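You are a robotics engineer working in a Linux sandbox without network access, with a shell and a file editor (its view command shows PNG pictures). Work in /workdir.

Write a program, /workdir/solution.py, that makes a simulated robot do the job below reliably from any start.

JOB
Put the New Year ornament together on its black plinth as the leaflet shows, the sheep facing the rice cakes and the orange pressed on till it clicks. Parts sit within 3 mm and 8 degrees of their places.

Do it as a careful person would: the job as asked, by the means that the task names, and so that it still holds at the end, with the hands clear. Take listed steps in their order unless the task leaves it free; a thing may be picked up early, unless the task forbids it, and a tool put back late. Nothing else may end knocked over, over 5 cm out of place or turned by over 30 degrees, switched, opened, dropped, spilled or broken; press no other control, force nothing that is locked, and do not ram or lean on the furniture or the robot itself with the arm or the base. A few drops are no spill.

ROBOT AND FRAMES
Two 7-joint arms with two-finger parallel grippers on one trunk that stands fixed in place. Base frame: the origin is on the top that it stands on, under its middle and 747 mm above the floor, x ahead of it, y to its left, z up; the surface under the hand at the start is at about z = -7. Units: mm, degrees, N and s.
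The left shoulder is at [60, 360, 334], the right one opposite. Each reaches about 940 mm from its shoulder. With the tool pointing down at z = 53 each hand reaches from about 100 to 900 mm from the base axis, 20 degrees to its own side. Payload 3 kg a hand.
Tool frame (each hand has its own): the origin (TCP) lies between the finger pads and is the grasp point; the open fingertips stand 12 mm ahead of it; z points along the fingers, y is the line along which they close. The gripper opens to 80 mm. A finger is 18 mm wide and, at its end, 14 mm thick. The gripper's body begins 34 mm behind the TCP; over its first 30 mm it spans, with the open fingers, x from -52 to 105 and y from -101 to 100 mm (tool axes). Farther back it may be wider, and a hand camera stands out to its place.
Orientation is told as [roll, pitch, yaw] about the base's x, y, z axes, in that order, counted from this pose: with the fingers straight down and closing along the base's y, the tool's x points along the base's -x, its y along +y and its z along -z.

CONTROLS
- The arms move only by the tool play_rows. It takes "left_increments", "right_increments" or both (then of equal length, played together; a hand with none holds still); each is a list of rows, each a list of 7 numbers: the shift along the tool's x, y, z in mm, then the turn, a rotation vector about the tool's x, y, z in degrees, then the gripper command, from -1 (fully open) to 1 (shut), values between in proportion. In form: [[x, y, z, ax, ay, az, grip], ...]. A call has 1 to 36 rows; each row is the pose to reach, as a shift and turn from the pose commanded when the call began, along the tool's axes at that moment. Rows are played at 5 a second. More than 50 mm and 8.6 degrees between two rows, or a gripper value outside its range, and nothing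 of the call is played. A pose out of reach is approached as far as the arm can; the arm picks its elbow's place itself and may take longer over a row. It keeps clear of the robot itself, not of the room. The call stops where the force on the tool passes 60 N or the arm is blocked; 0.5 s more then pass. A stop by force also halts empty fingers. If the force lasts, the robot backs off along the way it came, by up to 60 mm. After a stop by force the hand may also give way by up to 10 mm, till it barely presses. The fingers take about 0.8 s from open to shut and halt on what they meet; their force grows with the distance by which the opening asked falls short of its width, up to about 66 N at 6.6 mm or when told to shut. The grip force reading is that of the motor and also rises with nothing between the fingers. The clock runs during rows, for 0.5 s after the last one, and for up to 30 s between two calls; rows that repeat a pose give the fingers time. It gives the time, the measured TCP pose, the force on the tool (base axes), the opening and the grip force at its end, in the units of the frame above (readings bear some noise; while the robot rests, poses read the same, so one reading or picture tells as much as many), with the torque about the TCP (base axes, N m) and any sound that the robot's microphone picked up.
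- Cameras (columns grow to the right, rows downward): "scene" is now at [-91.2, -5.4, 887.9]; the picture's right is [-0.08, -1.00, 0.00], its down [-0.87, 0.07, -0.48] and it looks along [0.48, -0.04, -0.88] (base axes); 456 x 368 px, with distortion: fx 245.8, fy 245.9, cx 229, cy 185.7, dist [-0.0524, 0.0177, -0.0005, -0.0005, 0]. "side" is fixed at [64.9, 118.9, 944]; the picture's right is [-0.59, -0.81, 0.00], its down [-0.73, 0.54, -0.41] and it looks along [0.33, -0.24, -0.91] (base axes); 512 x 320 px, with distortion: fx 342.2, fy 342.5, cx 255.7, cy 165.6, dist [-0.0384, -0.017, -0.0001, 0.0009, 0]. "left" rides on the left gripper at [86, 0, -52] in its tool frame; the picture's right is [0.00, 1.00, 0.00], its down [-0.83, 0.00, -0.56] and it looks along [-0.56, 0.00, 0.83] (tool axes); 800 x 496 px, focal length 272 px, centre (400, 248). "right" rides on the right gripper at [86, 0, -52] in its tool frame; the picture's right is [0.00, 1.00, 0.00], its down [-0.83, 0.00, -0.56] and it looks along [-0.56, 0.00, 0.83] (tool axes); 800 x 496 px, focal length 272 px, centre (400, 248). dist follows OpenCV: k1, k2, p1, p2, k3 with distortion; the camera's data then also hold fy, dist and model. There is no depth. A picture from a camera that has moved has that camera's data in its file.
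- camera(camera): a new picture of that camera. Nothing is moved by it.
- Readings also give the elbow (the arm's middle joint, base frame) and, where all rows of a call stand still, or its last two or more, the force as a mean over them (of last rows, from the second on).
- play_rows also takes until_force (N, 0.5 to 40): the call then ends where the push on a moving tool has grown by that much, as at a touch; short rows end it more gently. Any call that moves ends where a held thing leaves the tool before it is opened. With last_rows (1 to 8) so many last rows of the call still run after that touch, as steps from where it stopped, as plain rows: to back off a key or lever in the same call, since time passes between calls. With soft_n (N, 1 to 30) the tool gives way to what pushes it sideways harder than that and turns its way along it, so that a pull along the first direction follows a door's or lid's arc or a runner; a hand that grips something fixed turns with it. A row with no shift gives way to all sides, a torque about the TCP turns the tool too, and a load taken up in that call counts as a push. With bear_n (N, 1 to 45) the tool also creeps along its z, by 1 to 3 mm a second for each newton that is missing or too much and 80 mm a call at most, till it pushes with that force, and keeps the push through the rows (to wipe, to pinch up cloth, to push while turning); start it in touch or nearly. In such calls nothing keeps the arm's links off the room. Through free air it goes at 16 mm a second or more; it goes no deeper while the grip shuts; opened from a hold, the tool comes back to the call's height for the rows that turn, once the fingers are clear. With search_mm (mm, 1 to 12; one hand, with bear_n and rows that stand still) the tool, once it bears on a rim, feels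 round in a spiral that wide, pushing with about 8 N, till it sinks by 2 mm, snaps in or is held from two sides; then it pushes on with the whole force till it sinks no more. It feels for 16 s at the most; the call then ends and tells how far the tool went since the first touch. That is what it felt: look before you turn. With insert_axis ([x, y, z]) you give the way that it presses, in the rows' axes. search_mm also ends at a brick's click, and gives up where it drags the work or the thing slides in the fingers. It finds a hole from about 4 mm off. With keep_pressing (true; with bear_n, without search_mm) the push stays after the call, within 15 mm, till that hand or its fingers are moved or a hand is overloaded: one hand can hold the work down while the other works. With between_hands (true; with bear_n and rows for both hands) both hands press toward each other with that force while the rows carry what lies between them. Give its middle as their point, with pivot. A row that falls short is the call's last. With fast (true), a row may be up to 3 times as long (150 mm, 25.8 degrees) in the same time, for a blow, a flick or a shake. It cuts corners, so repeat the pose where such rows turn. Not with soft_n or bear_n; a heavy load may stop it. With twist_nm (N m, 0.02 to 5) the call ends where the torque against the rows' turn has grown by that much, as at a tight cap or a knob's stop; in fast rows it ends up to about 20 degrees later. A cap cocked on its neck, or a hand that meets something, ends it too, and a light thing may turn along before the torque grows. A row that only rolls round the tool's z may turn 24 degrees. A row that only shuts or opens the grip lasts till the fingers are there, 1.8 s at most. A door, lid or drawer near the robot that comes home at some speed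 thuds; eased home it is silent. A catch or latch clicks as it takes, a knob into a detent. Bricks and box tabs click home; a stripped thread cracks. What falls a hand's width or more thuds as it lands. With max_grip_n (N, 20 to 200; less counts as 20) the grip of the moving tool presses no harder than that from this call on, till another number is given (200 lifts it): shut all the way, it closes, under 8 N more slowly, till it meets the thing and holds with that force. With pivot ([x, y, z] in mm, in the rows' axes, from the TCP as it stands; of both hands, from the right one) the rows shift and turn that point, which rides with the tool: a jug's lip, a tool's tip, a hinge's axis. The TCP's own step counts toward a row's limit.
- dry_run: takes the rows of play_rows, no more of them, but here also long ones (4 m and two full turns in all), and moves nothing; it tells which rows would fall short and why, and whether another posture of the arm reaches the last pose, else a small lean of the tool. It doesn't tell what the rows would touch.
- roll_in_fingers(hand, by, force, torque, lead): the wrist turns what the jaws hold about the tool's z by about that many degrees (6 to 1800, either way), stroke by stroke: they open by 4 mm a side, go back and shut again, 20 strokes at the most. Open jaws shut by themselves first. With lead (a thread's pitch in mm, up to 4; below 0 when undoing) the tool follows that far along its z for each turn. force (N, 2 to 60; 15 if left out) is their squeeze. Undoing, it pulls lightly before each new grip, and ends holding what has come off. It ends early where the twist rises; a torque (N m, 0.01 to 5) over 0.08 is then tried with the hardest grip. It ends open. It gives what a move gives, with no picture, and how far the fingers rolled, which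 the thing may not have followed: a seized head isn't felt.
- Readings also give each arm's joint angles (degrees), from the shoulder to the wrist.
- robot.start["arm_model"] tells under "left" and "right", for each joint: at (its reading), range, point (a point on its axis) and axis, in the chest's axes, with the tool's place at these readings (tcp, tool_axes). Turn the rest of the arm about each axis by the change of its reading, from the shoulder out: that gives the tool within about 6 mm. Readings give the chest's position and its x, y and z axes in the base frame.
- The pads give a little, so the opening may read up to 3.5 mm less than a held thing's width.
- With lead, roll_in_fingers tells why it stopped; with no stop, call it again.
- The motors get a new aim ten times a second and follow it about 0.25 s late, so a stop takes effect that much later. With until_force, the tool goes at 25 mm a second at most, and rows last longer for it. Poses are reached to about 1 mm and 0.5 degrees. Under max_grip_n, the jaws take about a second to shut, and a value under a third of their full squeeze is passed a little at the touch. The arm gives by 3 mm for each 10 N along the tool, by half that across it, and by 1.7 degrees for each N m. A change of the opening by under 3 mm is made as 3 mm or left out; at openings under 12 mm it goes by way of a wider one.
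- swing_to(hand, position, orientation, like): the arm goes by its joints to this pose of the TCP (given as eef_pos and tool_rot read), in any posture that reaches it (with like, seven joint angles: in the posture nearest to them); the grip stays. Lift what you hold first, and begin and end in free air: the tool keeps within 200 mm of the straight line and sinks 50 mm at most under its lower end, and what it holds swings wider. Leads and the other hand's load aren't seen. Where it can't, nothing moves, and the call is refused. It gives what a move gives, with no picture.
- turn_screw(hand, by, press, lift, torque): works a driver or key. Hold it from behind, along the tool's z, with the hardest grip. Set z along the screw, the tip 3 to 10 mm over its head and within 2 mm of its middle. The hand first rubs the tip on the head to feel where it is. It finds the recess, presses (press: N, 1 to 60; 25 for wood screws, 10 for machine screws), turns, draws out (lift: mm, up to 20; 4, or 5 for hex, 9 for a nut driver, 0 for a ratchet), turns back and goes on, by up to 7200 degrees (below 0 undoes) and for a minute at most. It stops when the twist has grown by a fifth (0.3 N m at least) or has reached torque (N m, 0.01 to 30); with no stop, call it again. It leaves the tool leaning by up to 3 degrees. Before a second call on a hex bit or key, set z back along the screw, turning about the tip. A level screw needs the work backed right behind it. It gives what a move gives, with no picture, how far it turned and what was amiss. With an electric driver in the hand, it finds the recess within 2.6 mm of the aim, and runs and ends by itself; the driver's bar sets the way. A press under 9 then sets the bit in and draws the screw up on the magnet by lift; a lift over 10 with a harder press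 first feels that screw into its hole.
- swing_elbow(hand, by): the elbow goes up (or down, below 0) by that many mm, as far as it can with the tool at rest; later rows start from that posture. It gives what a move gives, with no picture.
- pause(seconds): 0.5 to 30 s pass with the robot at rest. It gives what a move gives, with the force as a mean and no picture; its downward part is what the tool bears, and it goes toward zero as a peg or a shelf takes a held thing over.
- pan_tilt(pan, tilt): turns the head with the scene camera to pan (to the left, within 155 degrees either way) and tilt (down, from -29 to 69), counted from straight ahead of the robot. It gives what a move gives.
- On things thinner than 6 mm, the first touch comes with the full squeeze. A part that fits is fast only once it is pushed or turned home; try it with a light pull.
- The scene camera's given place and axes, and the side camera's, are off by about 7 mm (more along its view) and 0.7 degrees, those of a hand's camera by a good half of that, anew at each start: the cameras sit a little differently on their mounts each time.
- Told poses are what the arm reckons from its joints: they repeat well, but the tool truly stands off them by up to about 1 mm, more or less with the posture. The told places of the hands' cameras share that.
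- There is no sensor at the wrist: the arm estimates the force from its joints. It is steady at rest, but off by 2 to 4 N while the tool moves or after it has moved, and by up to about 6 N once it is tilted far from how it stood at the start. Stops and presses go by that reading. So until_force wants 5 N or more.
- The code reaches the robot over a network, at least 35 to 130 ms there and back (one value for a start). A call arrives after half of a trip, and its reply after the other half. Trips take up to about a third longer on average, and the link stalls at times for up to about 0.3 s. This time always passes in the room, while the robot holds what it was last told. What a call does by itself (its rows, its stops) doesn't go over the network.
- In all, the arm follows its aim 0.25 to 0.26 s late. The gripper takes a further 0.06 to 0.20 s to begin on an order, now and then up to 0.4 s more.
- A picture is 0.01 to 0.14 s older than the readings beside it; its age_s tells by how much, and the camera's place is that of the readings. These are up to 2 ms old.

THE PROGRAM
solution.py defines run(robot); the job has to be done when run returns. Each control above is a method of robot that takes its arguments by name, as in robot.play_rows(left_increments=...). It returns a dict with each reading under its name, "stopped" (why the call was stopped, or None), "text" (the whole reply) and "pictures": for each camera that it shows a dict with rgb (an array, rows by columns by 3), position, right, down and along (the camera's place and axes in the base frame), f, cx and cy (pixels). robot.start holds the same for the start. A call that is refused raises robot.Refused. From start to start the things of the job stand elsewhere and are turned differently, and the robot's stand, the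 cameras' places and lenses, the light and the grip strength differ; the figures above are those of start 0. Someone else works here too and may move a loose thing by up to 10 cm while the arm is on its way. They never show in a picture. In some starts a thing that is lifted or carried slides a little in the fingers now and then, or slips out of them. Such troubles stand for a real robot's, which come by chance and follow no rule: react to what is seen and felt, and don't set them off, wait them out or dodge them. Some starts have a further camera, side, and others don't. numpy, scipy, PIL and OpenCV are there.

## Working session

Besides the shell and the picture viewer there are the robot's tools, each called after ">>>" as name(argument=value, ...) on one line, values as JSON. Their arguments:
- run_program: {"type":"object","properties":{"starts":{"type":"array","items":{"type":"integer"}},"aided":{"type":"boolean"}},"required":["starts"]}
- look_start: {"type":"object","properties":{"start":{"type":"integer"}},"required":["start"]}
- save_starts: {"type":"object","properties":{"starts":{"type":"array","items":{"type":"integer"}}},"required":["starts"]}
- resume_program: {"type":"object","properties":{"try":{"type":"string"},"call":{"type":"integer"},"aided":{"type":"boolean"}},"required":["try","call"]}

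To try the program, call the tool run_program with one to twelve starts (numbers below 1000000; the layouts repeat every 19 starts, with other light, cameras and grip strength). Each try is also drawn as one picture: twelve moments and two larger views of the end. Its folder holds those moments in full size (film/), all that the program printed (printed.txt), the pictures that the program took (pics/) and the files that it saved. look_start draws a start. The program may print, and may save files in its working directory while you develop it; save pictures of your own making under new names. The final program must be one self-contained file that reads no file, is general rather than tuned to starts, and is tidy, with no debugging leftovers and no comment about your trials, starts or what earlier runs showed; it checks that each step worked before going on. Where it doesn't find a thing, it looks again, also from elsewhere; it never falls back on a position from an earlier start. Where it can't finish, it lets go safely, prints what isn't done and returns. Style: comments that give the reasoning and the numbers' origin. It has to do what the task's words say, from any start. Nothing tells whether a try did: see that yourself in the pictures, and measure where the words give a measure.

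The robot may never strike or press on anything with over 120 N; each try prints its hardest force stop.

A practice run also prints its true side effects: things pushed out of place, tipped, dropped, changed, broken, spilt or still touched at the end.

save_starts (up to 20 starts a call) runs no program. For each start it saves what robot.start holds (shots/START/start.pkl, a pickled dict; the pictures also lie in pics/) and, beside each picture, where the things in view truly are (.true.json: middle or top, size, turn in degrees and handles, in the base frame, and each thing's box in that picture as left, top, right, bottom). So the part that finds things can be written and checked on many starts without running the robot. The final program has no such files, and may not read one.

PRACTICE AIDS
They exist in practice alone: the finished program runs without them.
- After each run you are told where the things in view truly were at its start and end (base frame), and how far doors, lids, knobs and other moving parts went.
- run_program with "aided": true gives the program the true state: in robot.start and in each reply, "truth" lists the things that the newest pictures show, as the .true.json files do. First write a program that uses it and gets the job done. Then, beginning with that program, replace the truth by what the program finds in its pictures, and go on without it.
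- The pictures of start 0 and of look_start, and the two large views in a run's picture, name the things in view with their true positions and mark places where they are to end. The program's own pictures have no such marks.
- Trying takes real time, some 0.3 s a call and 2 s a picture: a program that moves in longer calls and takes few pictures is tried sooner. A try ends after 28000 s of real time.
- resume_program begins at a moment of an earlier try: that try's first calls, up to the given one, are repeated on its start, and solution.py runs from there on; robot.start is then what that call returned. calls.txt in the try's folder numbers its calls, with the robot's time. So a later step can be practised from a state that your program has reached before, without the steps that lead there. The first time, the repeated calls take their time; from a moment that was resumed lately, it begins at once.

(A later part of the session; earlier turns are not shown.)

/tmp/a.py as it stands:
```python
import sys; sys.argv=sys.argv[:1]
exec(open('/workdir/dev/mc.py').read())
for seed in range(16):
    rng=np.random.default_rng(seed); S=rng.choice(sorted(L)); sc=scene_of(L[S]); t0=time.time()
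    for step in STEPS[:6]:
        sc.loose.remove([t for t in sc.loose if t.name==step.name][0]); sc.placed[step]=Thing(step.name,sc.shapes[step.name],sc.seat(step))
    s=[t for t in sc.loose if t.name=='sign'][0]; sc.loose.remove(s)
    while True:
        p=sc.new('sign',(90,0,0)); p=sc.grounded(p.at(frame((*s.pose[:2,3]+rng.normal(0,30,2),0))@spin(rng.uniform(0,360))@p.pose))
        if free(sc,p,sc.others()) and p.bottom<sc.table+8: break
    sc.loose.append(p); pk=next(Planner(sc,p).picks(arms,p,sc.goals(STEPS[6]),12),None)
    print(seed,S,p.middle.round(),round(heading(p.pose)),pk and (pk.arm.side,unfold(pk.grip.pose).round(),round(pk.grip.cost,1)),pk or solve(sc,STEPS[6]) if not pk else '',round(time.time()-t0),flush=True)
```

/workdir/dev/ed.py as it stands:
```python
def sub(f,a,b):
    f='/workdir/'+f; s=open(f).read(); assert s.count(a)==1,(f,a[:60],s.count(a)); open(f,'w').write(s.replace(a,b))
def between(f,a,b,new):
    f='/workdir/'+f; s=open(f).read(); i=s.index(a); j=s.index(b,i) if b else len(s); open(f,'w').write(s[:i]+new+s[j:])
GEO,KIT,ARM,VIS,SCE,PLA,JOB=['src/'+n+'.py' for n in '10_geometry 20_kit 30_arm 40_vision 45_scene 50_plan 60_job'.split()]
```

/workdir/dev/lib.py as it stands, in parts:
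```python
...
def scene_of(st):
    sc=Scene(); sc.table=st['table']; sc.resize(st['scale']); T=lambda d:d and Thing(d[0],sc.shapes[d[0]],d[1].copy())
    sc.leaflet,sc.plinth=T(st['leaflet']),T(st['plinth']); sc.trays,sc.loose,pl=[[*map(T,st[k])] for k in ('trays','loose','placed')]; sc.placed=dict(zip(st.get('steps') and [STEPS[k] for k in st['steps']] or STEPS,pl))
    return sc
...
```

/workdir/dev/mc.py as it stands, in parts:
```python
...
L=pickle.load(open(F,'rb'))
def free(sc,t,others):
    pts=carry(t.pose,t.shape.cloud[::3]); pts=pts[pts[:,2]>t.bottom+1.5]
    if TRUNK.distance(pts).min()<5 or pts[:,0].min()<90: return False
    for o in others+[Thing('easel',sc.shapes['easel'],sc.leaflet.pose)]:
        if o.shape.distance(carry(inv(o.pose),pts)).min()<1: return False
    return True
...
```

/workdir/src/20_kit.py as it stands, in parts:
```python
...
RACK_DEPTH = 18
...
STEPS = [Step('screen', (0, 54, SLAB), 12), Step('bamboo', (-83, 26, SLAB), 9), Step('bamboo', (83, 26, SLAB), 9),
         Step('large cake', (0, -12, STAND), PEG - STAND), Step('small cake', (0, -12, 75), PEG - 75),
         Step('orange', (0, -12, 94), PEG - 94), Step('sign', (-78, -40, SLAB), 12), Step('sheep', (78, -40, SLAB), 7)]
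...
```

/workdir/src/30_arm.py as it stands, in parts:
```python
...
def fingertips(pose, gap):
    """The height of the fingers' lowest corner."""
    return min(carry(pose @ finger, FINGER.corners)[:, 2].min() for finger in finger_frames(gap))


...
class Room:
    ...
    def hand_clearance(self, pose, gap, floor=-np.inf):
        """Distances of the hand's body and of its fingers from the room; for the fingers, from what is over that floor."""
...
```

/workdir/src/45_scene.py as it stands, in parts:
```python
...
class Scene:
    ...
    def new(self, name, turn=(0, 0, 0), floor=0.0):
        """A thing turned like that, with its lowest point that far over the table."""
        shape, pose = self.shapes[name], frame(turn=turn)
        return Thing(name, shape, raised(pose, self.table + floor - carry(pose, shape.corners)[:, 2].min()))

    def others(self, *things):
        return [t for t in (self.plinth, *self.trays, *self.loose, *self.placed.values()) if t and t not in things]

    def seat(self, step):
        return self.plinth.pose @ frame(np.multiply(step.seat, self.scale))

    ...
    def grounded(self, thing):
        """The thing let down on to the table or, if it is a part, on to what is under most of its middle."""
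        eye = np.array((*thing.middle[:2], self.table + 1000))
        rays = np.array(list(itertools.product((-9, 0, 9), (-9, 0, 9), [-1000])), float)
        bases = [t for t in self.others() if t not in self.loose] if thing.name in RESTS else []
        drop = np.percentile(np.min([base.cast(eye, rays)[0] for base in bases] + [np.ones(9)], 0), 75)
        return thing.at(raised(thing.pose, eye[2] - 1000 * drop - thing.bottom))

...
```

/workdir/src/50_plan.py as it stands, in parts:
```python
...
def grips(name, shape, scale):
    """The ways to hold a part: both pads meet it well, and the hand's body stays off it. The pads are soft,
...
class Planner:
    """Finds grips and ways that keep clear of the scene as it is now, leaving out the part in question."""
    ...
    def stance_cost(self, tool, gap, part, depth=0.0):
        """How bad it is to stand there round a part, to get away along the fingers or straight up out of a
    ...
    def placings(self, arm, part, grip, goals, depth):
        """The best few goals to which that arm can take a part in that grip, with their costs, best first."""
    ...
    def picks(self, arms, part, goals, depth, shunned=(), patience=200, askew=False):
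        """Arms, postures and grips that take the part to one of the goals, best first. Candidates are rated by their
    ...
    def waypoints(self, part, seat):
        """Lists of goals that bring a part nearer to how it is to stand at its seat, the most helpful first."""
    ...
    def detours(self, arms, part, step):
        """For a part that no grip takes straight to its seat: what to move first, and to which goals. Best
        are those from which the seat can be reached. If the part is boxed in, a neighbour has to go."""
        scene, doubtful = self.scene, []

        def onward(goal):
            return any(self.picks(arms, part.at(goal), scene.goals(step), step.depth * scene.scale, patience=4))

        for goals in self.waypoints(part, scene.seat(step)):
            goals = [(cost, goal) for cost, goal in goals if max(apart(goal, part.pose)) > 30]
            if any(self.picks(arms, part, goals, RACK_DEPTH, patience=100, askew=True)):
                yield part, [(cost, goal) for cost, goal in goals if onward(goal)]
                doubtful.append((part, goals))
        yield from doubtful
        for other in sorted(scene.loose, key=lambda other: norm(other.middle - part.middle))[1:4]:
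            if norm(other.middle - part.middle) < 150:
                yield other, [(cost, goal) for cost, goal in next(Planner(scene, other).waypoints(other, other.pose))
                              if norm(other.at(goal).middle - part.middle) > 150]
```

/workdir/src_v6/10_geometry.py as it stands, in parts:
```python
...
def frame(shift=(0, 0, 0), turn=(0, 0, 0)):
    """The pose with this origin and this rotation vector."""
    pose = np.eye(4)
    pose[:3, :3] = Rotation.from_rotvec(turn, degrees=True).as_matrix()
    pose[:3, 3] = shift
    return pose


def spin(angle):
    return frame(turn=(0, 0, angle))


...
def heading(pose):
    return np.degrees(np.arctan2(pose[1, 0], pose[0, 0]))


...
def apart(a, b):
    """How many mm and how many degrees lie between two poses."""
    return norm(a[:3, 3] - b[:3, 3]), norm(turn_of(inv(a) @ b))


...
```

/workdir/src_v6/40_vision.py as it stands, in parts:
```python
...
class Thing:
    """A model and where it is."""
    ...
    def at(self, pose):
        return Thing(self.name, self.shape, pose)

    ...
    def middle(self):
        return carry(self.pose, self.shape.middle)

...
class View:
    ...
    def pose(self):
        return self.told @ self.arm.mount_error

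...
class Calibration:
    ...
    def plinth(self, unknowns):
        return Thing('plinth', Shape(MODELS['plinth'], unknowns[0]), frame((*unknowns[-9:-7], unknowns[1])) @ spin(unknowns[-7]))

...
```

```bash
cd /workdir && cat src/30_arm.py; cat dev/trace.py; cat dev/mc.py
```

```text
# ---------------------------------------------------------------- the arms

SIDE = {'left': 1, 'right': -1}
OPEN = 80.0
SPARE, RELEASE = 12.0, 10.0  # the jaws are this much wider than a part as they come, and as they go
ROW_MM, ROW_DEGREES = 40.0, 8.0  # a little under the limits of play_rows

# The hand in the tool frame, from the robot's description and from pictures taken by the other hand.
HAND = Shape([
    ('white', np.vstack([box(19, 100, (-34, -35)), box(23, 104, (-45, -46)), box(32, 104, (-95, -128))])),
    ('black', box((-53, -25), 17, (-84, -43))),  # the small box opposite the camera
    ('black', np.array([[x, y, z] for x, z in ((73, -62), (96, -46), (116, -70), (95, -88), (30, -102), (30, -86))
                        for y in (-15, 15)])),  # the camera on its stalk
    ('white', lathe([(46, -105), (46, -200)], sides=12)),  # the last link
    ('white', box(28, (0, 92), (-160, -112)))])  # and the buttons on it
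CAMERA, SIGHT = np.array([86., 0, -52]), np.array([-0.56, 0, 0.83])  # where its camera sits and looks
# One finger, with its pad's face at y = 0.
FINGER = Shape([('black', box(9, (0, 14), (-7, 12))),
                ('white', np.vstack([box(9.5, (5, 14.5), (-6, -7)), box(11, (4, 26.5), (-22, -35))]))])
# The arms' bases with their plates, and the head's pole, as seen in the pictures.
TRUNK = Shape([('white', lathe([(92, 0), (75, 420)], (60, y), 12)) for y in (360, -360)]
              + [('dark', box((-60, 162), (y - 97, y + 97), (-5, 8))) for y in (360, -360)]
              + [('dark', lathe([(60, 0), (40, 600)], (-20, 0), 12))])

# An arm that waits is turned out and back, so that neither its shoulder nor its elbow juts towards the work.
# These are its joints then, and the left arm's shoulder and upper arm as far as the robot's guard keeps off them.
PARKED = np.array([-130., -10, 0, 125, 0, 65, -45])
WAITING = Shape([('white', carry(frame((60, 360, 334), (0, 0, 130)), disc([(45, -155), (78, -110), (78, 110), (45, 155)], 0))),
                 ('white', np.vstack([lathe([(78, 334)], (60, 360), 12), lathe([(120, 620), (95, 730)], (70, 350), 12)]))])


def finger_frames(gap):
    return [frame((0, gap / 2, 0)), frame((0, -gap / 2, 0), (0, 0, 180))]


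def fingertips(pose, gap):
    """The height of the fingers' lowest corner."""
    return min(carry(pose @ finger, FINGER.corners)[:, 2].min() for finger in finger_frames(gap))


def tool_pose(position, yaw=0.0, lean=(0, 0, 0)):
    """The tool pointing down, turned by yaw and then leant by a level rotation vector."""
    return frame(position, lean) @ spin(yaw) @ DOWN


def unfold(pose):
    """The inverse of tool_pose, as one vector: position, yaw, lean."""
    lean = turn_between(-UP, pose[:3, 2])
    return np.r_[pose[:3, 3], heading(frame(turn=-lean) @ pose @ DOWN), lean]


def line(start, goal, extra_turn=0, step=ROW_MM, bow=0.0):
    """Poses from start to goal, a row apart. Lean and yaw change apart, so the hand never leans more
    than at one of the ends; extra_turn (+-360) takes the yaw the long way round, and bow bends the
    middle of the way forward."""
    a = unfold(start)
    change = unfold(goal) - a
    change[3] = wrap(change[3]) + extra_turn
    rows = int(max((norm(change[:3]) + 3 * bow) / step, (abs(change[3]) + norm(change[4:])) / ROW_DEGREES)) + 1
    shares = np.arange(1, rows + 1) / rows
    steps = a + np.outer(shares, change)
    steps[:, 0] += bow * np.sin(np.pi * shares)
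    poses = np.tile(np.eye(4), (rows, 1, 1))
    turns = Rotation.from_rotvec(steps[:, 4:], degrees=True) * Rotation.from_euler('z', steps[:, 3], degrees=True)
    poses[:, :3, :3], poses[:, :3, 3] = turns.as_matrix() @ DOWN[:3, :3], steps[:, :3]
    return list(poses)


class Kinematics:
    """One arm's joints, from robot.start['arm_model']."""

    def __init__(self, start, side):
        model, chest = start['arm_model'][side], np.eye(4)
        chest[:3, :3], chest[:3, 3] = np.transpose(start['chest axes']), start['chest position']
        self.rest, self.limits = np.array(model['at']), np.array(model['range']).T
        self.points = carry(chest, model['point'])
        self.axes = np.array(model['axis']) @ chest[:3, :3].T
        self.axes /= norm(self.axes, axis=1)[:, None]
        self.cross = np.cross(np.eye(3), self.axes[:, None])
        tool = frame(model['tcp'])
        tool[:3, :3] = Rotation.from_matrix(np.transpose(model['tool_axes'])).as_matrix()
        self.tool = chest @ tool

    def forward(self, joints):
        """The tool's pose, and a point on each joint's axis and its direction."""
        a = np.radians(joints - self.rest)[:, None, None]
        moves = np.tile(np.eye(4), (7, 1, 1))
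        moves[:, :3, :3] += np.sin(a) * self.cross + (1 - np.cos(a)) * self.cross @ self.cross
        moves[:, :3, 3] = self.points - np.einsum('kij,kj->ki', moves[:, :3, :3], self.points)
        for k in range(1, 7):
            moves[k] = moves[k - 1] @ moves[k]
        points = np.einsum('kij,kj->ki', moves[:, :3, :3], self.points) + moves[:, :3, 3]
        return moves[6] @ self.tool, points, np.einsum('kij,kj->ki', moves[:, :3, :3], self.axes)

    def follow(self, joints, poses, margin):
        """The joint angles along a path, or None where they near a limit or the wrist would flip.
        Like the robot's own controller it takes the smallest joint step each time."""
        track, joints = [], np.array(joints, float)
        low = np.minimum(self.limits[0] + margin, joints - 0.5)
        high = np.maximum(self.limits[1] - margin, joints + 0.5)
        for goal in poses:
            before = joints.copy()
            for _ in range(3):
                pose, points, axes = self.forward(joints)
                miss = goal[:3, :3] @ pose[:3, :3].T
                error = np.r_[(goal[:3, 3] - pose[:3, 3]) / 1000, (miss - miss.T)[[2, 0, 1], [1, 2, 0]] / 2]
                if norm(error) < 1e-3:
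                    break
                jacobian = np.vstack([np.cross(axes, pose[:3, 3] - points).T / 1000, axes.T])
                joints = joints + np.degrees(jacobian.T @ np.linalg.solve(jacobian @ jacobian.T + 1e-6 * np.eye(6), error))
            if np.abs(joints - before).max() > 28 - margin or (joints < low).any() or (joints > high).any():
                return None
            track.append(joints)
        return track

    def balls(self, joints):
        """Centres and radii of balls that cover the links from the elbow to the wrist."""
        tool, points, axes = self.forward(joints)
        elbow, wrist, across = points[3], points[5], axes[5]
        along = axes[4] * np.sign(axes[4] @ (wrist - elbow))
        motor = points[6] - 115 * tool[:3, 2]
        centres = [elbow, wrist - 300 * along, wrist - 210 * along, wrist, motor]
        centres += [wrist - back * along + side * across for back in (0, 70, 140) for side in (-78, 78)]
        return np.array(centres), np.array([115, 70, 70, 62, 62, 55, 55, 42, 42, 42, 42])


class Room:
    """What the arm has to keep clear of: the table's plane and points on everything else."""

    def __init__(self, table, clouds):
        self.table, self.things = table, cKDTree(np.vstack([np.zeros((0, 3)), *clouds]))
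        self.points = np.asfortranarray(np.vstack([TRUNK.cloud, *clouds]), np.float32)

    def near(self, pose, middle, half):
        """The points in a box that rides with a pose, in that pose's frame."""
        back = inv(pose @ frame(middle)).astype(np.float32)
        local = back[:3, :3] @ self.points.T + back[:3, 3:]
        return local[:, (np.abs(local) < np.float32(half)[:, None]).all(0)].T + middle

    def hand_clearance(self, pose, gap, floor=-np.inf):
        """Distances of the hand's body and of its fingers from the room; for the fingers, from what is over that floor."""
        near = self.near(pose, (30, 0, -95), (115, 135, 135))
        body = HAND.distance(near[near[:, 2] < -8]).min(initial=carry(pose, HAND.corners)[:, 2].min() - self.table)
        x, y, z = near.T
        near = near[(np.abs(x) < 35) & (np.abs(y) < gap / 2 + 50) & (z > -55) & (near @ pose[2, :3] + pose[2, 3] > floor + 2)]
        fingers = min(FINGER.distance(near * (1, side, 1) - (0, gap / 2, 0)).min(initial=np.inf) for side in (1, -1))
        return body, min(fingers, fingertips(pose, gap) - self.table) if floor < self.table - 9 else fingers

    def part_clearance(self, pose, shape):
        near = self.near(pose, shape.middle, np.ptp(shape.corners, axis=0) / 2 + 25)
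        return shape.distance(near).min(initial=carry(pose, shape.corners)[:, 2].min() - self.table)

    def arm_clearance(self, arm, joints, tool):
        """Distance of an arm's links from the room, and of its hand too from the other arm.
        The balls are roomy and the robot guards itself, so they may reach 30 mm into the robot."""
        centres, radii = arm.model.balls(joints)
        things = np.minimum(self.things.query(centres, distance_upper_bound=200)[0], centres[:, 2] - self.table)
        mirror = (1, -SIDE[arm.side], 1)
        robot = np.minimum(TRUNK.distance(centres), WAITING.distance(centres * mirror)) + 30
        return min((np.minimum(things, robot) - radii).min(), WAITING.distance(carry(tool, HAND.cloud[::23]) * mirror).min())


class Trouble(Exception):
    """A step didn't go as meant; it is tried again from how things are then."""


class Slip(Trouble):
    """A part has left the fingers."""


class Arm:
    """One arm and its hand: where they are, and the calls that move them."""

    def __init__(self, robot, side):
        self.robot, self.side, self.model = robot, side, Kinematics(robot.start, side)
        self.shoulder = self.model.points[1]
        self.opening = OPEN
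        self.held = None  # a Thing, with its pose in the tool's frame as last seen
        self.holds = []  # and that pose as the fingers took it, and as it lay after each slide
        self.width = 0.0  # the gap at which they took it
        self.clicked = False
        self.mount_error = np.eye(4)  # how its camera truly sits, counted from its told pose
        self.note(robot.start)

    def note(self, reply):
        self.reply = reply
        self.pose = frame(reply[self.side + '_eef_pos'])
        self.pose[:3, :3] = Rotation.from_euler('xyz', reply[self.side + '_tool_rot'], degrees=True).as_matrix()
        self.pose = self.pose @ DOWN
        self.joints = np.array(reply[self.side + '_joint angles'])
        self.gap = reply[self.side + '_finger_gap']
        self.clicked |= bool(re.search('heard:.*(snap|click)', reply.get('text') or ''))
        if self.held and (self.gap < 0.45 * self.width or 'left the tool' in (reply['stopped'] or '')):
            name, self.held = self.held.name, None
            self.grip(self.width + RELEASE)  # or they would shut on the peg, and lift the plinth by it
            raise Slip(f'the {name} slipped out of the fingers')

    def rows(self, poses):
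        """Rows count from the measured pose, so that each call makes up for what the last fell short.
        Their rotation vectors keep growing past half a turn, so that the way round stays the same."""
        rows, turn = [], np.zeros(3)
        for step in inv(self.pose) @ np.array(poses):
            short = turn_of(step)
            turn = min((short, short - 360 * short / max(norm(short), 1e-9)), key=lambda option: norm(option - turn))
            rows.append([*step[:3, 3].tolist(), *turn.tolist(), 1 - 2 * self.opening / OPEN])
        return {self.side + '_increments': rows}

    def gets_along(self, legs):
        """The robot's own word on whether the arm can follow a path without meeting itself."""
        stride = sum(map(len, legs)) // (36 - len(legs)) + 1
        poses = [pose for leg in legs for pose in leg[::-stride][::-1]]
        return not poses or 'would fall short' not in self.robot.dry_run(**self.rows(poses))['text']

    def play(self, poses, **options):
        """One call; returns why it stopped early, or None."""
        self.note(self.robot.play_rows(**self.rows(poses), **options))
        return self.reply['stopped']

    def travel(self, *legs):
        """Go through free air, halting after each leg so that no corner is cut."""
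        for leg in legs:
            for k in range(0, len(leg), 20):  # 20 rows turn by less than half a turn
                end, stopped = leg[k:k + 20][-1], self.play(leg[k:k + 20])
                if not stopped and 3 < apart(self.pose, end)[0] < 20:  # the arm springs back after a push
                    stopped = self.play(line(self.pose, end))
                way, turn = apart(self.pose, end)
                if stopped or way > 8 or turn > 4:
                    raise Trouble(f'the {self.side} arm did not get through ({stopped or "out of reach"})')

    def move(self, goal, step=ROW_MM):
        self.travel(line(self.pose, goal, step=step))

    def place(self, goal):
        """A move ends up to 1 mm off, and the sockets have half that for play; so make up for it."""
        for _ in range(3):
            self.move(goal, 10)
            if apart(self.pose, goal)[0] < 0.3:
                break

    def feel(self, goal, force=8.0, step=2.0):
        """Go straight to the goal, or till the hand meets something; returns how far it fell short.
        A stop comes 0.25 s late, which at 2 mm a row adds some 8 N."""
        self.play(line(self.pose, goal, step=max(step, apart(self.pose, goal)[0] / 35))[:36], until_force=force)
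        return apart(self.pose, goal)[0]

    def search(self, width):
        """Bear down and feel round for the opening."""
        self.play([self.pose] * 2, bear_n=10, search_mm=width, insert_axis=(-self.pose[2, :3]).tolist())

    def grip(self, opening):
        self.opening = min(opening, OPEN)
        self.play([self.pose] * 2)

    def pinch(self):
        """Shut the jaws, softly till they meet the part; at full speed they would knock it against what it stands on."""
        self.opening = 0
        for force in 20, 200:  # the least that can be asked, and no limit
            self.play([self.pose] * 2, max_grip_n=force)

    def look(self):
        return View(self.robot.camera(camera=self.side)['pictures'][self.side], self)

    def posture(self, bearing, yaw=0.0, elbow=0.0):
        """Joints that hold the hand about 400 mm up, well over the leaflet, pointing down with this yaw
        and at this bearing from the shoulder."""
        mirror = -SIDE[self.side]
        return np.array([mirror * (bearing - elbow * 0.8), -30, mirror * elbow, 137, 0, 73, mirror * (bearing - yaw)], float)

    def swing(self, joints, splits=3):
        """Go by the joints. A swing may not bulge by more than 200 mm, so a wide or a refused one is made in halves."""
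        pose = self.model.forward(joints)[0]
        angles = Rotation.from_matrix((pose @ DOWN)[:3, :3]).as_euler('xyz', degrees=True)
        try:
            if abs(joints[0] - self.joints[0]) < 95 or not splits:
                self.note(self.robot.swing_to(hand=self.side, position=pose[:3, 3].tolist(),
                                              orientation=angles.tolist(), like=joints.tolist()))
                if apart(self.pose, pose)[0] > 30:
                    raise Trouble(f'the {self.side} arm did not swing through')
                return
        except self.robot.Refused:
            if not splits:
                raise
        self.swing((self.joints + joints) / 2, splits - 1)
        self.swing(joints, splits - 1)


# ================= development tracing (not part of the final program)
import pickle, time, traceback, os
np.set_printoptions(precision=2, suppress=True, linewidth=200)
_log = open('trace.txt', 'w'); _views = []; _truth = [None]; os.makedirs('views', exist_ok=True); _n = [0]; _t0 = time.process_time(); _depth = [0]
def _p(*a): print('%4d %4.0f' % (_n[0], time.process_time() - _t0), '  ' * _depth[0], *a, file=_log, flush=True)
def _vec(M): return np.r_[M[:3, 3], turn_of(M)]
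def _show(x):
    if isinstance(x, Thing): return '%s%s' % (x.name, _vec(x.pose).round(1))
    if isinstance(x, Arm): return x.side
    if isinstance(x, View): return 'view%d' % x.n
    if isinstance(x, Pick): return 'Pick(%s %s grip%s w%.1f)' % (x.arm.side, x.joints.round(), unfold(x.grip.pose).round(1), x.grip.width)
    if isinstance(x, Step): return x.name
    if isinstance(x, np.ndarray): return str((unfold(x) if x.shape == (4, 4) else x).round(1))
    if isinstance(x, (list, tuple)): return '[%d]' % len(x) if len(x) > 5 else '(' + ', '.join(map(_show, x)) + ')'
    if isinstance(x, (float, np.floating)): return '%.2f' % x
    return str(x)[:60] if not isinstance(x, Map) else 'map'
def _wrap(cls, name, enter=False, after=None):
    f = getattr(cls, name, None)
    if f is None: return
    def g(self, *a, **k):
        if enter: _p('>', name, *map(_show, a))
        _depth[0] += enter
        try: r = f(self, *a, **k)
        except Trouble as e:
            _p('!', name, e); raise
        finally: _depth[0] -= enter
        if not enter or r is not None or after: _p('<' if enter else '=', name, *([] if enter else map(_show, a[:2])), '->', _show(r), after(self, *a) if after else '')
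        return r
    setattr(cls, name, g)
class _Robot:
    def __init__(s, r): s.r = r; s.start = r.start; s.Refused = r.Refused
    def __getattr__(s, name):
        def g(**k):
            o = getattr(s.r, name)(**k); _n[0] += 1
            if name == 'camera': _truth[0] = o.get('truth')
            opts = {a: b for a, b in k.items() if 'increments' not in a and a != 'insert_axis'}
            if name == 'play_rows':
                side = 'left' if 'left_increments' in k else 'right'; rows = k[side + '_increments']
                extra = [l for l in o['text'].split('\n') if l and not l.startswith(('time_s', 'left_', 'right_', 'chest', 'head', 'left joints', 'right joints', 'stopped', 'stops so'))]
                if opts or o['stopped'] or len(rows) <= 2 and not np.any(np.round(rows[-1][:6], 3)) or extra:
                    _p('play', side[0], len(rows), np.round(rows[-1], 1), opts, '| pos', o[side + '_eef_pos'], 'F', o[side + '_force'], 'gap', o[side + '_finger_gap'], o[side + '_grip_force'], '|', (o['stopped'] or '').split('): ')[-1][:45], extra or '')
            elif name == 'dry_run' and 'every row' not in o['text']: _p('dry', o['text'][:200])
            return o
        return g
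_init = View.__init__
_play = Arm.play
def _pl(self, poses, **o):
    r = _play(self, poses, **o); w, t = apart(self.pose, poses[-1])
    if not o and (w > 3 or t > 2): _p('MISS', self.side, _vec(inv(poses[-1]) @ self.pose).round(1), self.joints)
    return r
Arm.play = _pl
def _vinit(self, picture, arm):
    _init(self, picture, arm); self.n = len(_views)
    _views.append(dict(side=arm.side, pose=arm.pose.copy(), gap=arm.gap, call=_n[0], held=arm.held and (arm.held.name, arm.held.pose), state=_state(), truth=_truth[0], joints=arm.joints, pic={**picture, 'rgb': None}))
    open('views/%d.bin' % self.n, 'wb').write(cv2.imencode('.png', picture['rgb'])[1].tobytes())
View.__init__ = _vinit
_job = [None]
def _state():
    j = _job[0]; sc = j.scene; d = lambda t: t and (t.name, t.pose.copy())
    return dict(table=sc.table, scale=sc.scale, leaflet=d(sc.leaflet), plinth=d(sc.plinth), trays=[*map(d, sc.trays)], loose=[*map(d, sc.loose)],
                placed=[*map(d, sc.placed.values())], steps=[STEPS.index(k) for k in sc.placed], mounts={a.side: a.mount_error.copy() for a in j.arms}, busy=j.busy and j.busy.side,
                held={a.side: (d(a.held), a.opening) for a in j.arms})
_jinit = Job.__init__
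def _ji(self, robot): _jinit(self, robot); _job[0] = self
Job.__init__ = _ji
_wrap(Job, 'survey', True, lambda j: 'scale %.3f table %.1f ' % (j.scene.scale, j.scene.table) + ' '.join(_show(t) for t in j.scene.others()))
_wrap(Job, 'calibrate', True, lambda j, arm, v: _vec(arm.mount_error))
for _name in 'do', 'take', 'insert', 'search_table', 'look_round', 'press', 'press_from_above', 'put_down', 'lower', 'inspect', 'verify', 'aim', 'finish': _wrap(Job, _name, True)
_wrap(Job, 'recheck'); _wrap(Job, 'bring'); _wrap(Job, 'misfit'); _wrap(Job, 'look_at')
_wrap(Job, 'watch_held', after=lambda j, arm, *a: arm.held and unfold(inv(arm.held.pose)))
_wrap(Job, 'watch_plinth', after=lambda j, *a: _show(j.scene.plinth))
_wrap(Scene, 'find'); _wrap(Job, 'fetch'); _wrap(Job, 'way_to'); _wrap(Arm, 'feel')
_settle = Scene.pin_down
def _st(self, thing, views, others, *a, **k):
    r = _settle(self, thing, views, others, *a, **k)
    if sys._getframe(1).f_code.co_name in ('take', 'insert', 'find_missing', 'seated'): _p('settle', thing.name, _show(views), '%.2f' % r[0], _vec(inv(thing.pose) @ r[1].pose))
    return r
import sys
Scene.pin_down = _st
_bf = best_fit
def best_fit(guesses, views, *a, **k):
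    r = _bf(guesses, views, *a, **k); who = sys._getframe(1).f_code.co_name
    if who in ('sits', 'verify', 'fitted'):
        g = guesses[0].pose; ref = views[0].tool if who == 'fitted' else g
        _p('  fit', who, r[1].name, len(guesses), '%.2f' % r[0], _vec(inv(ref) @ r[1].pose @ inv(ref @ views[0].arm.holds[-1] if who == 'fitted' else g) @ ref).round(1))
    return r
_run = run
def run(robot):
    try: (globals().get('dev_run') or _run)(_Robot(robot))
    except Exception: _p(traceback.format_exc()); print(traceback.format_exc()[-600:])
    finally: pickle.dump((_views, _job[0] and _state()), open('views.pkl', 'wb'))
# mc.py mode seed n : planner Monte-Carlo. mode part: the step's part is moved; mode plinth: the plinth is moved first
exec(open('/workdir/dev/lib.py').read())
import os
st=pickle.load(open('/workdir/shots/0/start.pkl','rb')); arms=[Arm(NS(start=st),s) for s in SIDE]
F='/workdir/dev/layouts.pkl'
if not os.path.exists(F):
    L={}
    for d in sorted(glob.glob('/workdir/runs/01[2346]_*')):
        R=Run(d.split('/')[-1]); n=[k for k,r in enumerate(R.recs) if r['held']][0]; s=R.state(n-3)
        if len(s['loose'])==8: L[int(d.split('start')[1])%19]=s
    pickle.dump(L,open(F,'wb'))
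L=pickle.load(open(F,'rb'))
def free(sc,t,others):
    pts=carry(t.pose,t.shape.cloud[::3]); pts=pts[pts[:,2]>t.bottom+1.5]
    if TRUNK.distance(pts).min()<5 or pts[:,0].min()<90: return False
    for o in others+[Thing('easel',sc.shapes['easel'],sc.leaflet.pose)]:
        if o.shape.distance(carry(inv(o.pose),pts)).min()<1: return False
    return True
def shove(sc,t,rng):
    for _ in range(50):
        c=t.at(frame(carry(spin(rng.uniform(0,360)),(rng.uniform(45,100),0,0)))@t.pose)
        if free(sc,c,sc.others(t)) and abs(sc.grounded(c).bottom-c.bottom)<2.5: t.pose=c.pose; return True
def solve(sc,step):
    log=''
    for attempt in range(4):
        c=[t for t in sc.loose if t.name==step.name]
        for part in c:
            if next(Planner(sc,part).picks(arms,part,sc.goals(step),step.depth*sc.scale),None):
                sc.loose.remove(part); return log
        pk=None
        for part in c:
            for o,goals in Planner(sc,part).detours(arms,part,step):
                pk=goals and next(Planner(sc,o).picks(arms,o,goals,17,askew=True),None)
                if pk: break
            if pk: break
        if not pk: break
        o.pose=Planner(sc,o).placings(pk.arm,o,pk.grip,goals,17)[0][1]; log+='[%s]'%o.name[:3]
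    sc.loose.remove(c[0]); return log+'NONE'
def case(mode,seed):
    rng=np.random.default_rng(seed); S=rng.choice(sorted(L)); sc=scene_of(L[S])
    if mode=='new':
        U=rng.uniform; sc.resize(U(.925,1)); sc.leaflet=sc.new('leaflet').at(frame((U(515,595),U(-105,100),sc.table))@spin(U(-107,-75))); F=sc.leaflet.pose@spin(90)
        while True:
            sc.plinth=Thing('plinth',sc.shapes['plinth'],F@frame((U(-335,-220),U(-35,48),0))@spin(U(0,360))); sc.loose=[]
            sc.trays=[Thing(n,sc.shapes[n],F@frame((U(-245,-205),s*rng.normal(255,30),0))@spin(rng.normal(0,9)-90*(U()<.85))) for n,s in(('screen tray',-1),('sign tray',1))]
            if all(free(sc,t,sc.others(t)) and min(t.distance(o) for o in sc.others(t))>15 for t in sc.others()): break
        sc.loose=[sc.racked(t) for t in sc.trays]+[Thing(n,sc.shapes[n],t.pose@frame(np.array(p)*sc.scale)) for n,t,p in zip(('small cake','large cake'),sc.trays,((-45,-50,6),(40,-45,6)))]
        for n,t in ('bamboo',0),('bamboo',1),('orange',1),('sheep',0):
            turn=RESTS[n][rng.integers(1,len(RESTS[n]))] if U()<.04 else (0,0,0)
            while True:
                p=sc.new(n,turn); p=sc.grounded(p.at(sc.trays[t].pose@frame((U(-150,150),U(-135,135),0))@spin(U(0,360))@p.pose))
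                if free(sc,p,sc.others()) and min(p.distance(o) for o in sc.loose+[sc.plinth])>15 and p.bottom<sc.table+8: break
            sc.loose.append(p)
        return 0,sc,STEPS
    if mode=='plinth': shove(sc,sc.plinth,rng); return S,sc,STEPS
    k=rng.choice([1,2,3,4,5,7,7])
    for step in STEPS[:k]:
        sc.loose.remove([t for t in sc.loose if t.name==step.name][0]); sc.placed[step]=Thing(step.name,sc.shapes[step.name],sc.seat(step))
    shove(sc,[t for t in sc.loose if t.name==STEPS[k].name][0],rng); return S,sc,[STEPS[k]]
if __name__=='__main__' and len(sys.argv)>2:
  for seed in eval(sys.argv[2]):
    t0=time.time(); S,sc,steps=case(sys.argv[1],seed); out=[]
    for step in steps:
        at=[t for t in sc.loose if t.name==step.name][0].middle[:2].round(); r=solve(sc,step); sc.placed[step]=Thing(step.name,sc.shapes[step.name],sc.seat(step))
        if r: out.append(f'{step.name} {at} {r}')
    print(seed,'L%d'%S,'plinth',sc.plinth.middle[:2].round(),round(heading(sc.plinth.pose)),'; '.join(out) or 'ok',round(time.time()-t0),flush=True)
```

```bash
cd /workdir && export OMP_NUM_THREADS=1 OPENBLAS_NUM_THREADS=1 && cat > /tmp/b.py <<'EOF'
import sys; sys.argv=sys.argv[:1]
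exec(open('/workdir/dev/mc.py').read())
sc=scene_of(L[0]); print(sc.scale)
p=sc.new('sign',(90,0,0))
G=grips('sign',p.shape,sc.scale); print(len(G))
for g in G:
    t=p.pose@g.pose
    lean=np.degrees(np.arccos(-t[2,2])); l2=np.degrees(np.arccos(-g.pose[2,2]))
    if lean<66 and fingertips(t,g.width+12)>p.bottom-1.5: print(g.pose[:3,3].round(1),'lean at pick %.0f seat %.0f'%(lean,l2),'tips %.1f'%(fingertips(t,g.width+12)-p.bottom),'cost %.1f'%g.cost, 'x up %.1f'%t[2,0])
EOF
python3 /tmp/b.py
```

```text
0.9415351238644022
954
[ 0.   9.5 66.4] lean at pick 60 seat 30 tips -1.4 cost 3.0 x up -0.9
[ 0.  11.  60.9] lean at pick 45 seat 45 tips -1.0 cost 2.7 x up -0.7
[ 0.  13.4 63.3] lean at pick 45 seat 45 tips 1.5 cost 3.5 x up -0.7
[ 0.  11.3 56.4] lean at pick 30 seat 60 tips -0.8 cost 2.5 x up -0.5
[ 0.  13.4 57.7] lean at pick 30 seat 60 tips 1.4 cost 3.4 x up -0.5
[ 0.  10.6 52.7] lean at pick 15 seat 75 tips -0.4 cost 2.1 x up -0.3
[ 0.  12.6 53.3] lean at pick 15 seat 75 tips 1.5 cost 2.8 x up -0.3
[ 0.   9.  49.9] lean at pick 0 seat 90 tips -0.1 cost 1.8 x up 0.0
[ 0.  11.  49.9] lean at pick 0 seat 90 tips 1.9 cost 2.3 x up 0.0
[ 0.  13.  49.9] lean at pick 0 seat 90 tips 3.9 cost 2.7 x up 0.0
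[ 0.  10.6 47.1] lean at pick 15 seat 105 tips -0.4 cost 2.1 x up 0.3
[ 0.  12.6 46.5] lean at pick 15 seat 105 tips 1.5 cost 2.8 x up 0.3
[ 0.  11.3 43.4] lean at pick 30 seat 120 tips -0.8 cost 2.6 x up 0.5
[ 0.  13.4 42.2] lean at pick 30 seat 120 tips 1.4 cost 3.6 x up 0.5
[ 0.  11.  38.9] lean at pick 45 seat 135 tips -1.0 cost 2.8 x up 0.7
[ 0.  13.4 36.5] lean at pick 45 seat 135 tips 1.5 cost 3.9 x up 0.7
[ 0.  11.  38.9] lean at pick 45 seat 135 tips -1.0 cost 2.8 x up -0.7
[ 0.  13.4 36.5] lean at pick 45 seat 135 tips 1.5 cost 3.9 x up -0.7
[ 0.  11.3 43.4] lean at pick 30 seat 120 tips -0.8 cost 2.6 x up -0.5
[ 0.  13.4 42.2] lean at pick 30 seat 120 tips 1.4 cost 3.6 x up -0.5
[ 0.  10.6 47.1] lean at pick 15 seat 105 tips -0.4 cost 2.1 x up -0.3
[ 0.  12.6 46.5] lean at pick 15 seat 105 tips 1.5 cost 2.8 x up -0.3
[ 0.   9.  49.9] lean at pick 0 seat 90 tips -0.1 cost 1.8 x up 0.0
[ 0.  11.  49.9] lean at pick 0 seat 90 tips 1.9 cost 2.3 x up 0.0
[ 0.  13.  49.9] lean at pick 0 seat 90 tips 3.9 cost 2.7 x up 0.0
[ 0.  10.6 52.7] lean at pick 15 seat 75 tips -0.4 cost 2.1 x up 0.3
[ 0.  12.6 53.3] lean at pick 15 seat 75 tips 1.5 cost 2.8 x up 0.3
[ 0.  11.3 56.4] lean at pick 30 seat 60 tips -0.8 cost 2.5 x up 0.5
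[ 0.  13.4 57.7] lean at pick 30 seat 60 tips 1.4 cost 3.4 x up 0.5
[ 0.  11.  60.9] lean at pick 45 seat 45 tips -1.0 cost 2.7 x up 0.7
[ 0.  13.4 63.3] lean at pick 45 seat 45 tips 1.5 cost 3.5 x up 0.7
[ 0.   9.5 66.4] lean at pick 60 seat 30 tips -1.4 cost 3.0 x up 0.9
[ 0.   9.5 47.5] lean at pick 60 seat 30 tips -1.4 cost 3.5 x up -0.9
[ 0. 11. 42.] lean at pick 45 seat 45 tips -1.0 cost 3.8 x up -0.7
[ 0.  13.4 44.5] lean at pick 45 seat 45 tips 1.5 cost 4.8 x up -0.7
[ 0.  11.3 37.6] lean at pick 30 seat 60 tips -0.8 cost 3.7 x up -0.5
[ 0.  13.4 38.8] lean at pick 30 seat 60 tips 1.4 cost 4.7 x up -0.5
[ 0.  10.6 33.9] lean at pick 15 seat 75 tips -0.4 cost 3.3 x up -0.3
[ 0.  12.6 34.4] lean at pick 15 seat 75 tips 1.5 cost 4.1 x up -0.3
[ 0.   9.  31.1] lean at pick 0 seat 90 tips -0.1 cost 2.9 x up 0.0
[ 0.  11.  31.1] lean at pick 0 seat 90 tips 1.9 cost 3.4 x up 0.0
[ 0.  13.  31.1] lean at pick 0 seat 90 tips 3.9 cost 3.8 x up 0.0
[ 0.  10.6 28.2] lean at pick 15 seat 105 tips -0.4 cost 3.3 x up 0.3
[ 0.  12.6 27.7] lean at pick 15 seat 105 tips 1.5 cost 4.1 x up 0.3
[ 0.  11.3 24.6] lean at pick 30 seat 120 tips -0.8 cost 3.8 x up 0.5
[ 0.  13.4 23.3] lean at pick 30 seat 120 tips 1.4 cost 4.7 x up 0.5
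[ 0.  11.  20.1] lean at pick 45 seat 135 tips -1.0 cost 3.9 x up 0.7
[ 0.  13.4 17.6] lean at pick 45 seat 135 tips 1.5 cost 4.9 x up 0.7
[ 0.  11.  20.1] lean at pick 45 seat 135 tips -1.0 cost 3.9 x up -0.7
[ 0.  13.4 17.6] lean at pick 45 seat 135 tips 1.5 cost 4.9 x up -0.7
[ 0.  11.3 24.6] lean at pick 30 seat 120 tips -0.8 cost 3.8 x up -0.5
[ 0.  13.4 23.3] lean at pick 30 seat 120 tips 1.4 cost 4.7 x up -0.5
[ 0.  10.6 28.2] lean at pick 15 seat 105 tips -0.4 cost 3.3 x up -0.3
[ 0.  12.6 27.7] lean at pick 15 seat 105 tips 1.5 cost 4.1 x up -0.3
[ 0.   9.  31.1] lean at pick 0 seat 90 tips -0.1 cost 2.9 x up 0.0
[ 0.  11.  31.1] lean at pick 0 seat 90 tips 1.9 cost 3.4 x up 0.0
[ 0.  13.  31.1] lean at pick 0 seat 90 tips 3.9 cost 3.8 x up 0.0
[ 0.  10.6 33.9] lean at pick 15 seat 75 tips -0.4 cost 3.3 x up 0.3
[ 0.  12.6 34.4] lean at pick 15 seat 75 tips 1.5 cost 4.1 x up 0.3
[ 0.  11.3 37.6] lean at pick 30 seat 60 tips -0.8 cost 3.7 x up 0.5
[ 0.  13.4 38.8] lean at pick 30 seat 60 tips 1.4 cost 4.7 x up 0.5
[ 0. 11. 42.] lean at pick 45 seat 45 tips -1.0 cost 3.8 x up 0.7
[ 0.  13.4 44.5] lean at pick 45 seat 45 tips 1.5 cost 4.8 x up 0.7
[ 0.   9.5 47.5] lean at pick 60 seat 30 tips -1.4 cost 3.5 x up 0.9
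```

```bash
cd /workdir && export OMP_NUM_THREADS=1 OPENBLAS_NUM_THREADS=1 && sed -i "s/sc.new('sign',(90,0,0))/sc.new('sign',(-90,0,0))/" /tmp/a.py && timeout 560 python3 /tmp/a.py
```

```text
0 16 [424. 320.   2.] 38 None [sig] 8
1 11 [308. 135.   1.] 100 None [sig][sig][sig][sig]NONE 7
2 16 [430. 323.   2.] 68 None NONE 2
3 16 [425. 337.   2.] -54 ('left', array([ -0., -13.,  39., -90.,  60.,  -0.,   0.]), np.float64(4.4))  1
4 14 [338. 314.   6.] 29 None [sig] 10
5 14 [290. 224.   6.] 103 None [sig] 9
6 9 [410.  74.  -1.] 135 None [sig][sig][sig][sig]NONE 7
7 18 [313. 127.  10.] 13 None [sig][sig][sig][sig]NONE 7
8 14 [306. 278.   6.] 6 None [sig] 10
9 9 [316. 246.   6.] 2 None [sig][sig][sig][sig]NONE 7
10 15 [386. 245.   8.] -153 ('left', array([ -0., -13.,  60., -90.,  60.,  -0.,   0.]), np.float64(3.2))  1
11 2 [436. 174.   3.] 10 None [sig][sig][sig][sig]NONE 8
12 13 [338. 107.   2.] 72 ('right', array([ -0., -13.,  60.,  90.,  60.,  -0.,   0.]), np.float64(3.2))  1
13 17 [322. 161.   6.] -15 None [sig] 3
14 2 [422. 146.   2.] -86 None [sig][sig][sig][sig]NONE 8
15 17 [229. 136.   5.] 62 None [sig][sig][sig][sig]NONE 9
```

```bash
cd /workdir && export OMP_NUM_THREADS=1 OPENBLAS_NUM_THREADS=1 && cp -r src src_v7a && cat > /tmp/e.py <<'EOF'
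exec(open('/workdir/dev/ed.py').read())
sub(PLA,'''        """For a part that no grip takes straight to its seat: what to move first, and to which goals. Best
        are those from which the seat can be reached. If the part is boxed in, a neighbour has to go."""
        scene, doubtful = self.scene, []

        def onward(goal):
            return any(self.picks(arms, part.at(goal), scene.goals(step), step.depth * scene.scale, patience=4))

        for goals in self.waypoints(part, scene.seat(step)):
            goals = [(cost, goal) for cost, goal in goals if max(apart(goal, part.pose)) > 30]
            if any(self.picks(arms, part, goals, RACK_DEPTH, patience=100, askew=True)):
                yield part, [(cost, goal) for cost, goal in goals if onward(goal)]
                doubtful.append((part, goals))
        yield from doubtful
''','''        """For a part that no grip takes straight to its seat: what to move first, and to which goals. Best are those
        from which the seat can be reached, or else a nearer waypoint. If the part is boxed in, a neighbour has to go."""
        scene, nearer, doubtful = self.scene, [], []

        def leading(goals, targets, depth):
            return [(cost, goal) for cost, goal in goals if any(self.picks(arms, part.at(goal), targets, depth, patience=4))]

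        for goals in self.waypoints(part, scene.seat(step)):
            goals = [(cost, goal) for cost, goal in goals if max(apart(goal, part.pose)) > 30]
            if any(self.picks(arms, part, goals, RACK_DEPTH, patience=100, askew=True)):
                yield part, leading(goals, scene.goals(step), step.depth * scene.scale)
                doubtful.append((goals, nearer))
            nearer = nearer + goals
        for goals, targets in doubtful:
            yield part, leading(goals, targets, RACK_DEPTH)
            yield part, goals
''')
EOF
python3 /tmp/e.py && timeout 560 python3 /tmp/a.py
```

```text
0 16 [424. 320.   2.] 38 None [sig] 8
1 11 [308. 135.   1.] 100 None [sig][sig][sig][sig]NONE 11
2 16 [430. 323.   2.] 68 None NONE 2
3 16 [425. 337.   2.] -54 ('left', array([ -0., -13.,  39., -90.,  60.,  -0.,   0.]), np.float64(4.4))  1
4 14 [338. 314.   6.] 29 None [sig] 10
5 14 [290. 224.   6.] 103 None [sig] 10
6 9 [410.  74.  -1.] 135 None [sig][sig][sig][sig]NONE 11
7 18 [313. 127.  10.] 13 None [sig][sig][sig][sig]NONE 10
8 14 [306. 278.   6.] 6 None [sig] 11
9 9 [316. 246.   6.] 2 None [sig][sig][sig][sig]NONE 10
10 15 [386. 245.   8.] -153 ('left', array([ -0., -13.,  60., -90.,  60.,  -0.,   0.]), np.float64(3.2))  1
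11 2 [436. 174.   3.] 10 None [sig][sig][sig][sig]NONE 11
12 13 [338. 107.   2.] 72 ('right', array([ -0., -13.,  60.,  90.,  60.,  -0.,   0.]), np.float64(3.2))  1
13 17 [322. 161.   6.] -15 None [sig] 3
14 2 [422. 146.   2.] -86 None [sig][sig][sig][sig]NONE 11
15 17 [229. 136.   5.] 62 None [sig][sig] 8
```

```bash
cd /workdir && export OMP_NUM_THREADS=1 OPENBLAS_NUM_THREADS=1 && cat > /tmp/b.py <<'EOF'
import sys; sys.argv=sys.argv[:1]
exec(open('/workdir/dev/mc.py').read())
for seed in (1,2,6,7,11):
    rng=np.random.default_rng(seed); S=rng.choice(sorted(L)); sc=scene_of(L[S]); t0=time.time()
    for step in STEPS[:6]:
        sc.loose.remove([t for t in sc.loose if t.name==step.name][0]); sc.placed[step]=Thing(step.name,sc.shapes[step.name],sc.seat(step))
    s=[t for t in sc.loose if t.name=='sign'][0]; sc.loose.remove(s)
    while True:
        p=sc.new('sign',(-90,0,0)); p=sc.grounded(p.at(frame((*s.pose[:2,3]+rng.normal(0,30,2),0))@spin(rng.uniform(0,360))@p.pose))
        if free(sc,p,sc.others()) and p.bottom<sc.table+8: break
    sc.loose.append(p); pl=Planner(sc,p)
    print('seed',seed,'L',S,'plinth',sc.plinth.middle.round(),round(heading(sc.plinth.pose)),'rack',s.middle.round(),round(heading(s.pose)), 'scale',sc.scale)
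    rack=next(pl.waypoints(p,sc.seat(STEPS[6])))
    for g in grips('sign',p.shape,sc.scale):
        t=p.pose@g.pose
        l1=np.degrees(np.arccos(-t[2,2])); l2=np.degrees(np.arccos(-g.pose[2,2]))
        if l1<65 and l2<65 and fingertips(t,g.width+12)>p.bottom+1:
            print('  ',g.pose[:3,3].round(1),round(l1),round(l2),'xup %.1f'%t[2,0],'pick %.1f'%pl.stance_cost(t,g.width+12,p),np.round(pl.room.hand_clearance(t,g.width+12,p.bottom),1),'seat %.1f'%pl.stance_cost(sc.seat(STEPS[6])@g.pose,g.width+10,p.at(sc.seat(STEPS[6])),12),
              'rack',[round(pl.stance_cost(r@g.pose,g.width+10,p.at(r),18),1) for _,r in rack],[[round(c,1) for c,_ in pl.placings(a,p,g,rack,18)] for a in arms])
EOF
python3 /tmp/b.py | sed 's/np.float64//g'
```

```text
seed 1 L 11 plinth [280. -51.  43.] 83 rack [395. 145.  29.] -86 scale 0.9721922524836686
seed 2 L 16 plinth [285. 115.  41.] 17 rack [403. 278.  27.] -108 scale 0.9338493394649783
   [ -0.  -13.4  57.2] 30 60 xup 0.5 pick inf [20.5  0.9] seat inf rack [inf, inf] [[], []]
   [  0.2 -13.4  62.9] 45 45 xup 0.7 pick 2.4 [7.2 1.9] seat 0.4 rack [(0.0), inf] [[(9.9)], [(1.8)]]
   [  0.2 -13.4  62.9] 45 45 xup -0.7 pick inf [-14.7   1.9] seat 0.0 rack [(0.0), inf] [[(9.9)], [(1.8)]]
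   [ -0.  -13.4  57.2] 30 60 xup -0.5 pick inf [7.5 0.9] seat 0.0 rack [inf, inf] [[], []]
   [ -0.  -13.4  38.6] 30 60 xup 0.5 pick inf [20.2 -0.2] seat inf rack [inf, inf] [[], []]
   [ -0.  -13.4  44.3] 45 45 xup 0.7 pick inf [ 7.1 -0.2] seat 1.9 rack [(0.9), inf] [[(10.7)], [(2.7)]]
   [ -0.  -13.4  44.3] 45 45 xup -0.7 pick inf [-14.2  -0.2] seat 0.5 rack [(0.0), inf] [[(9.8)], [(1.8)]]
   [ -0.  -13.4  38.6] 30 60 xup -0.5 pick inf [ 7.4 -0.2] seat 0.5 rack [inf, inf] [[], []]
seed 6 L 9 plinth [250. -52.  47.] 103 rack [379. 173.  32.] -89 scale 0.9801907152201036
seed 7 L 18 plinth [ 294. -125.   50.] 102 rack [357.  89.  36.] -89 scale 0.9674128347913615
seed 11 L 2 plinth [287. -88.  44.] 165 rack [401. 106.  29.] -105 scale 0.978594259741298
```

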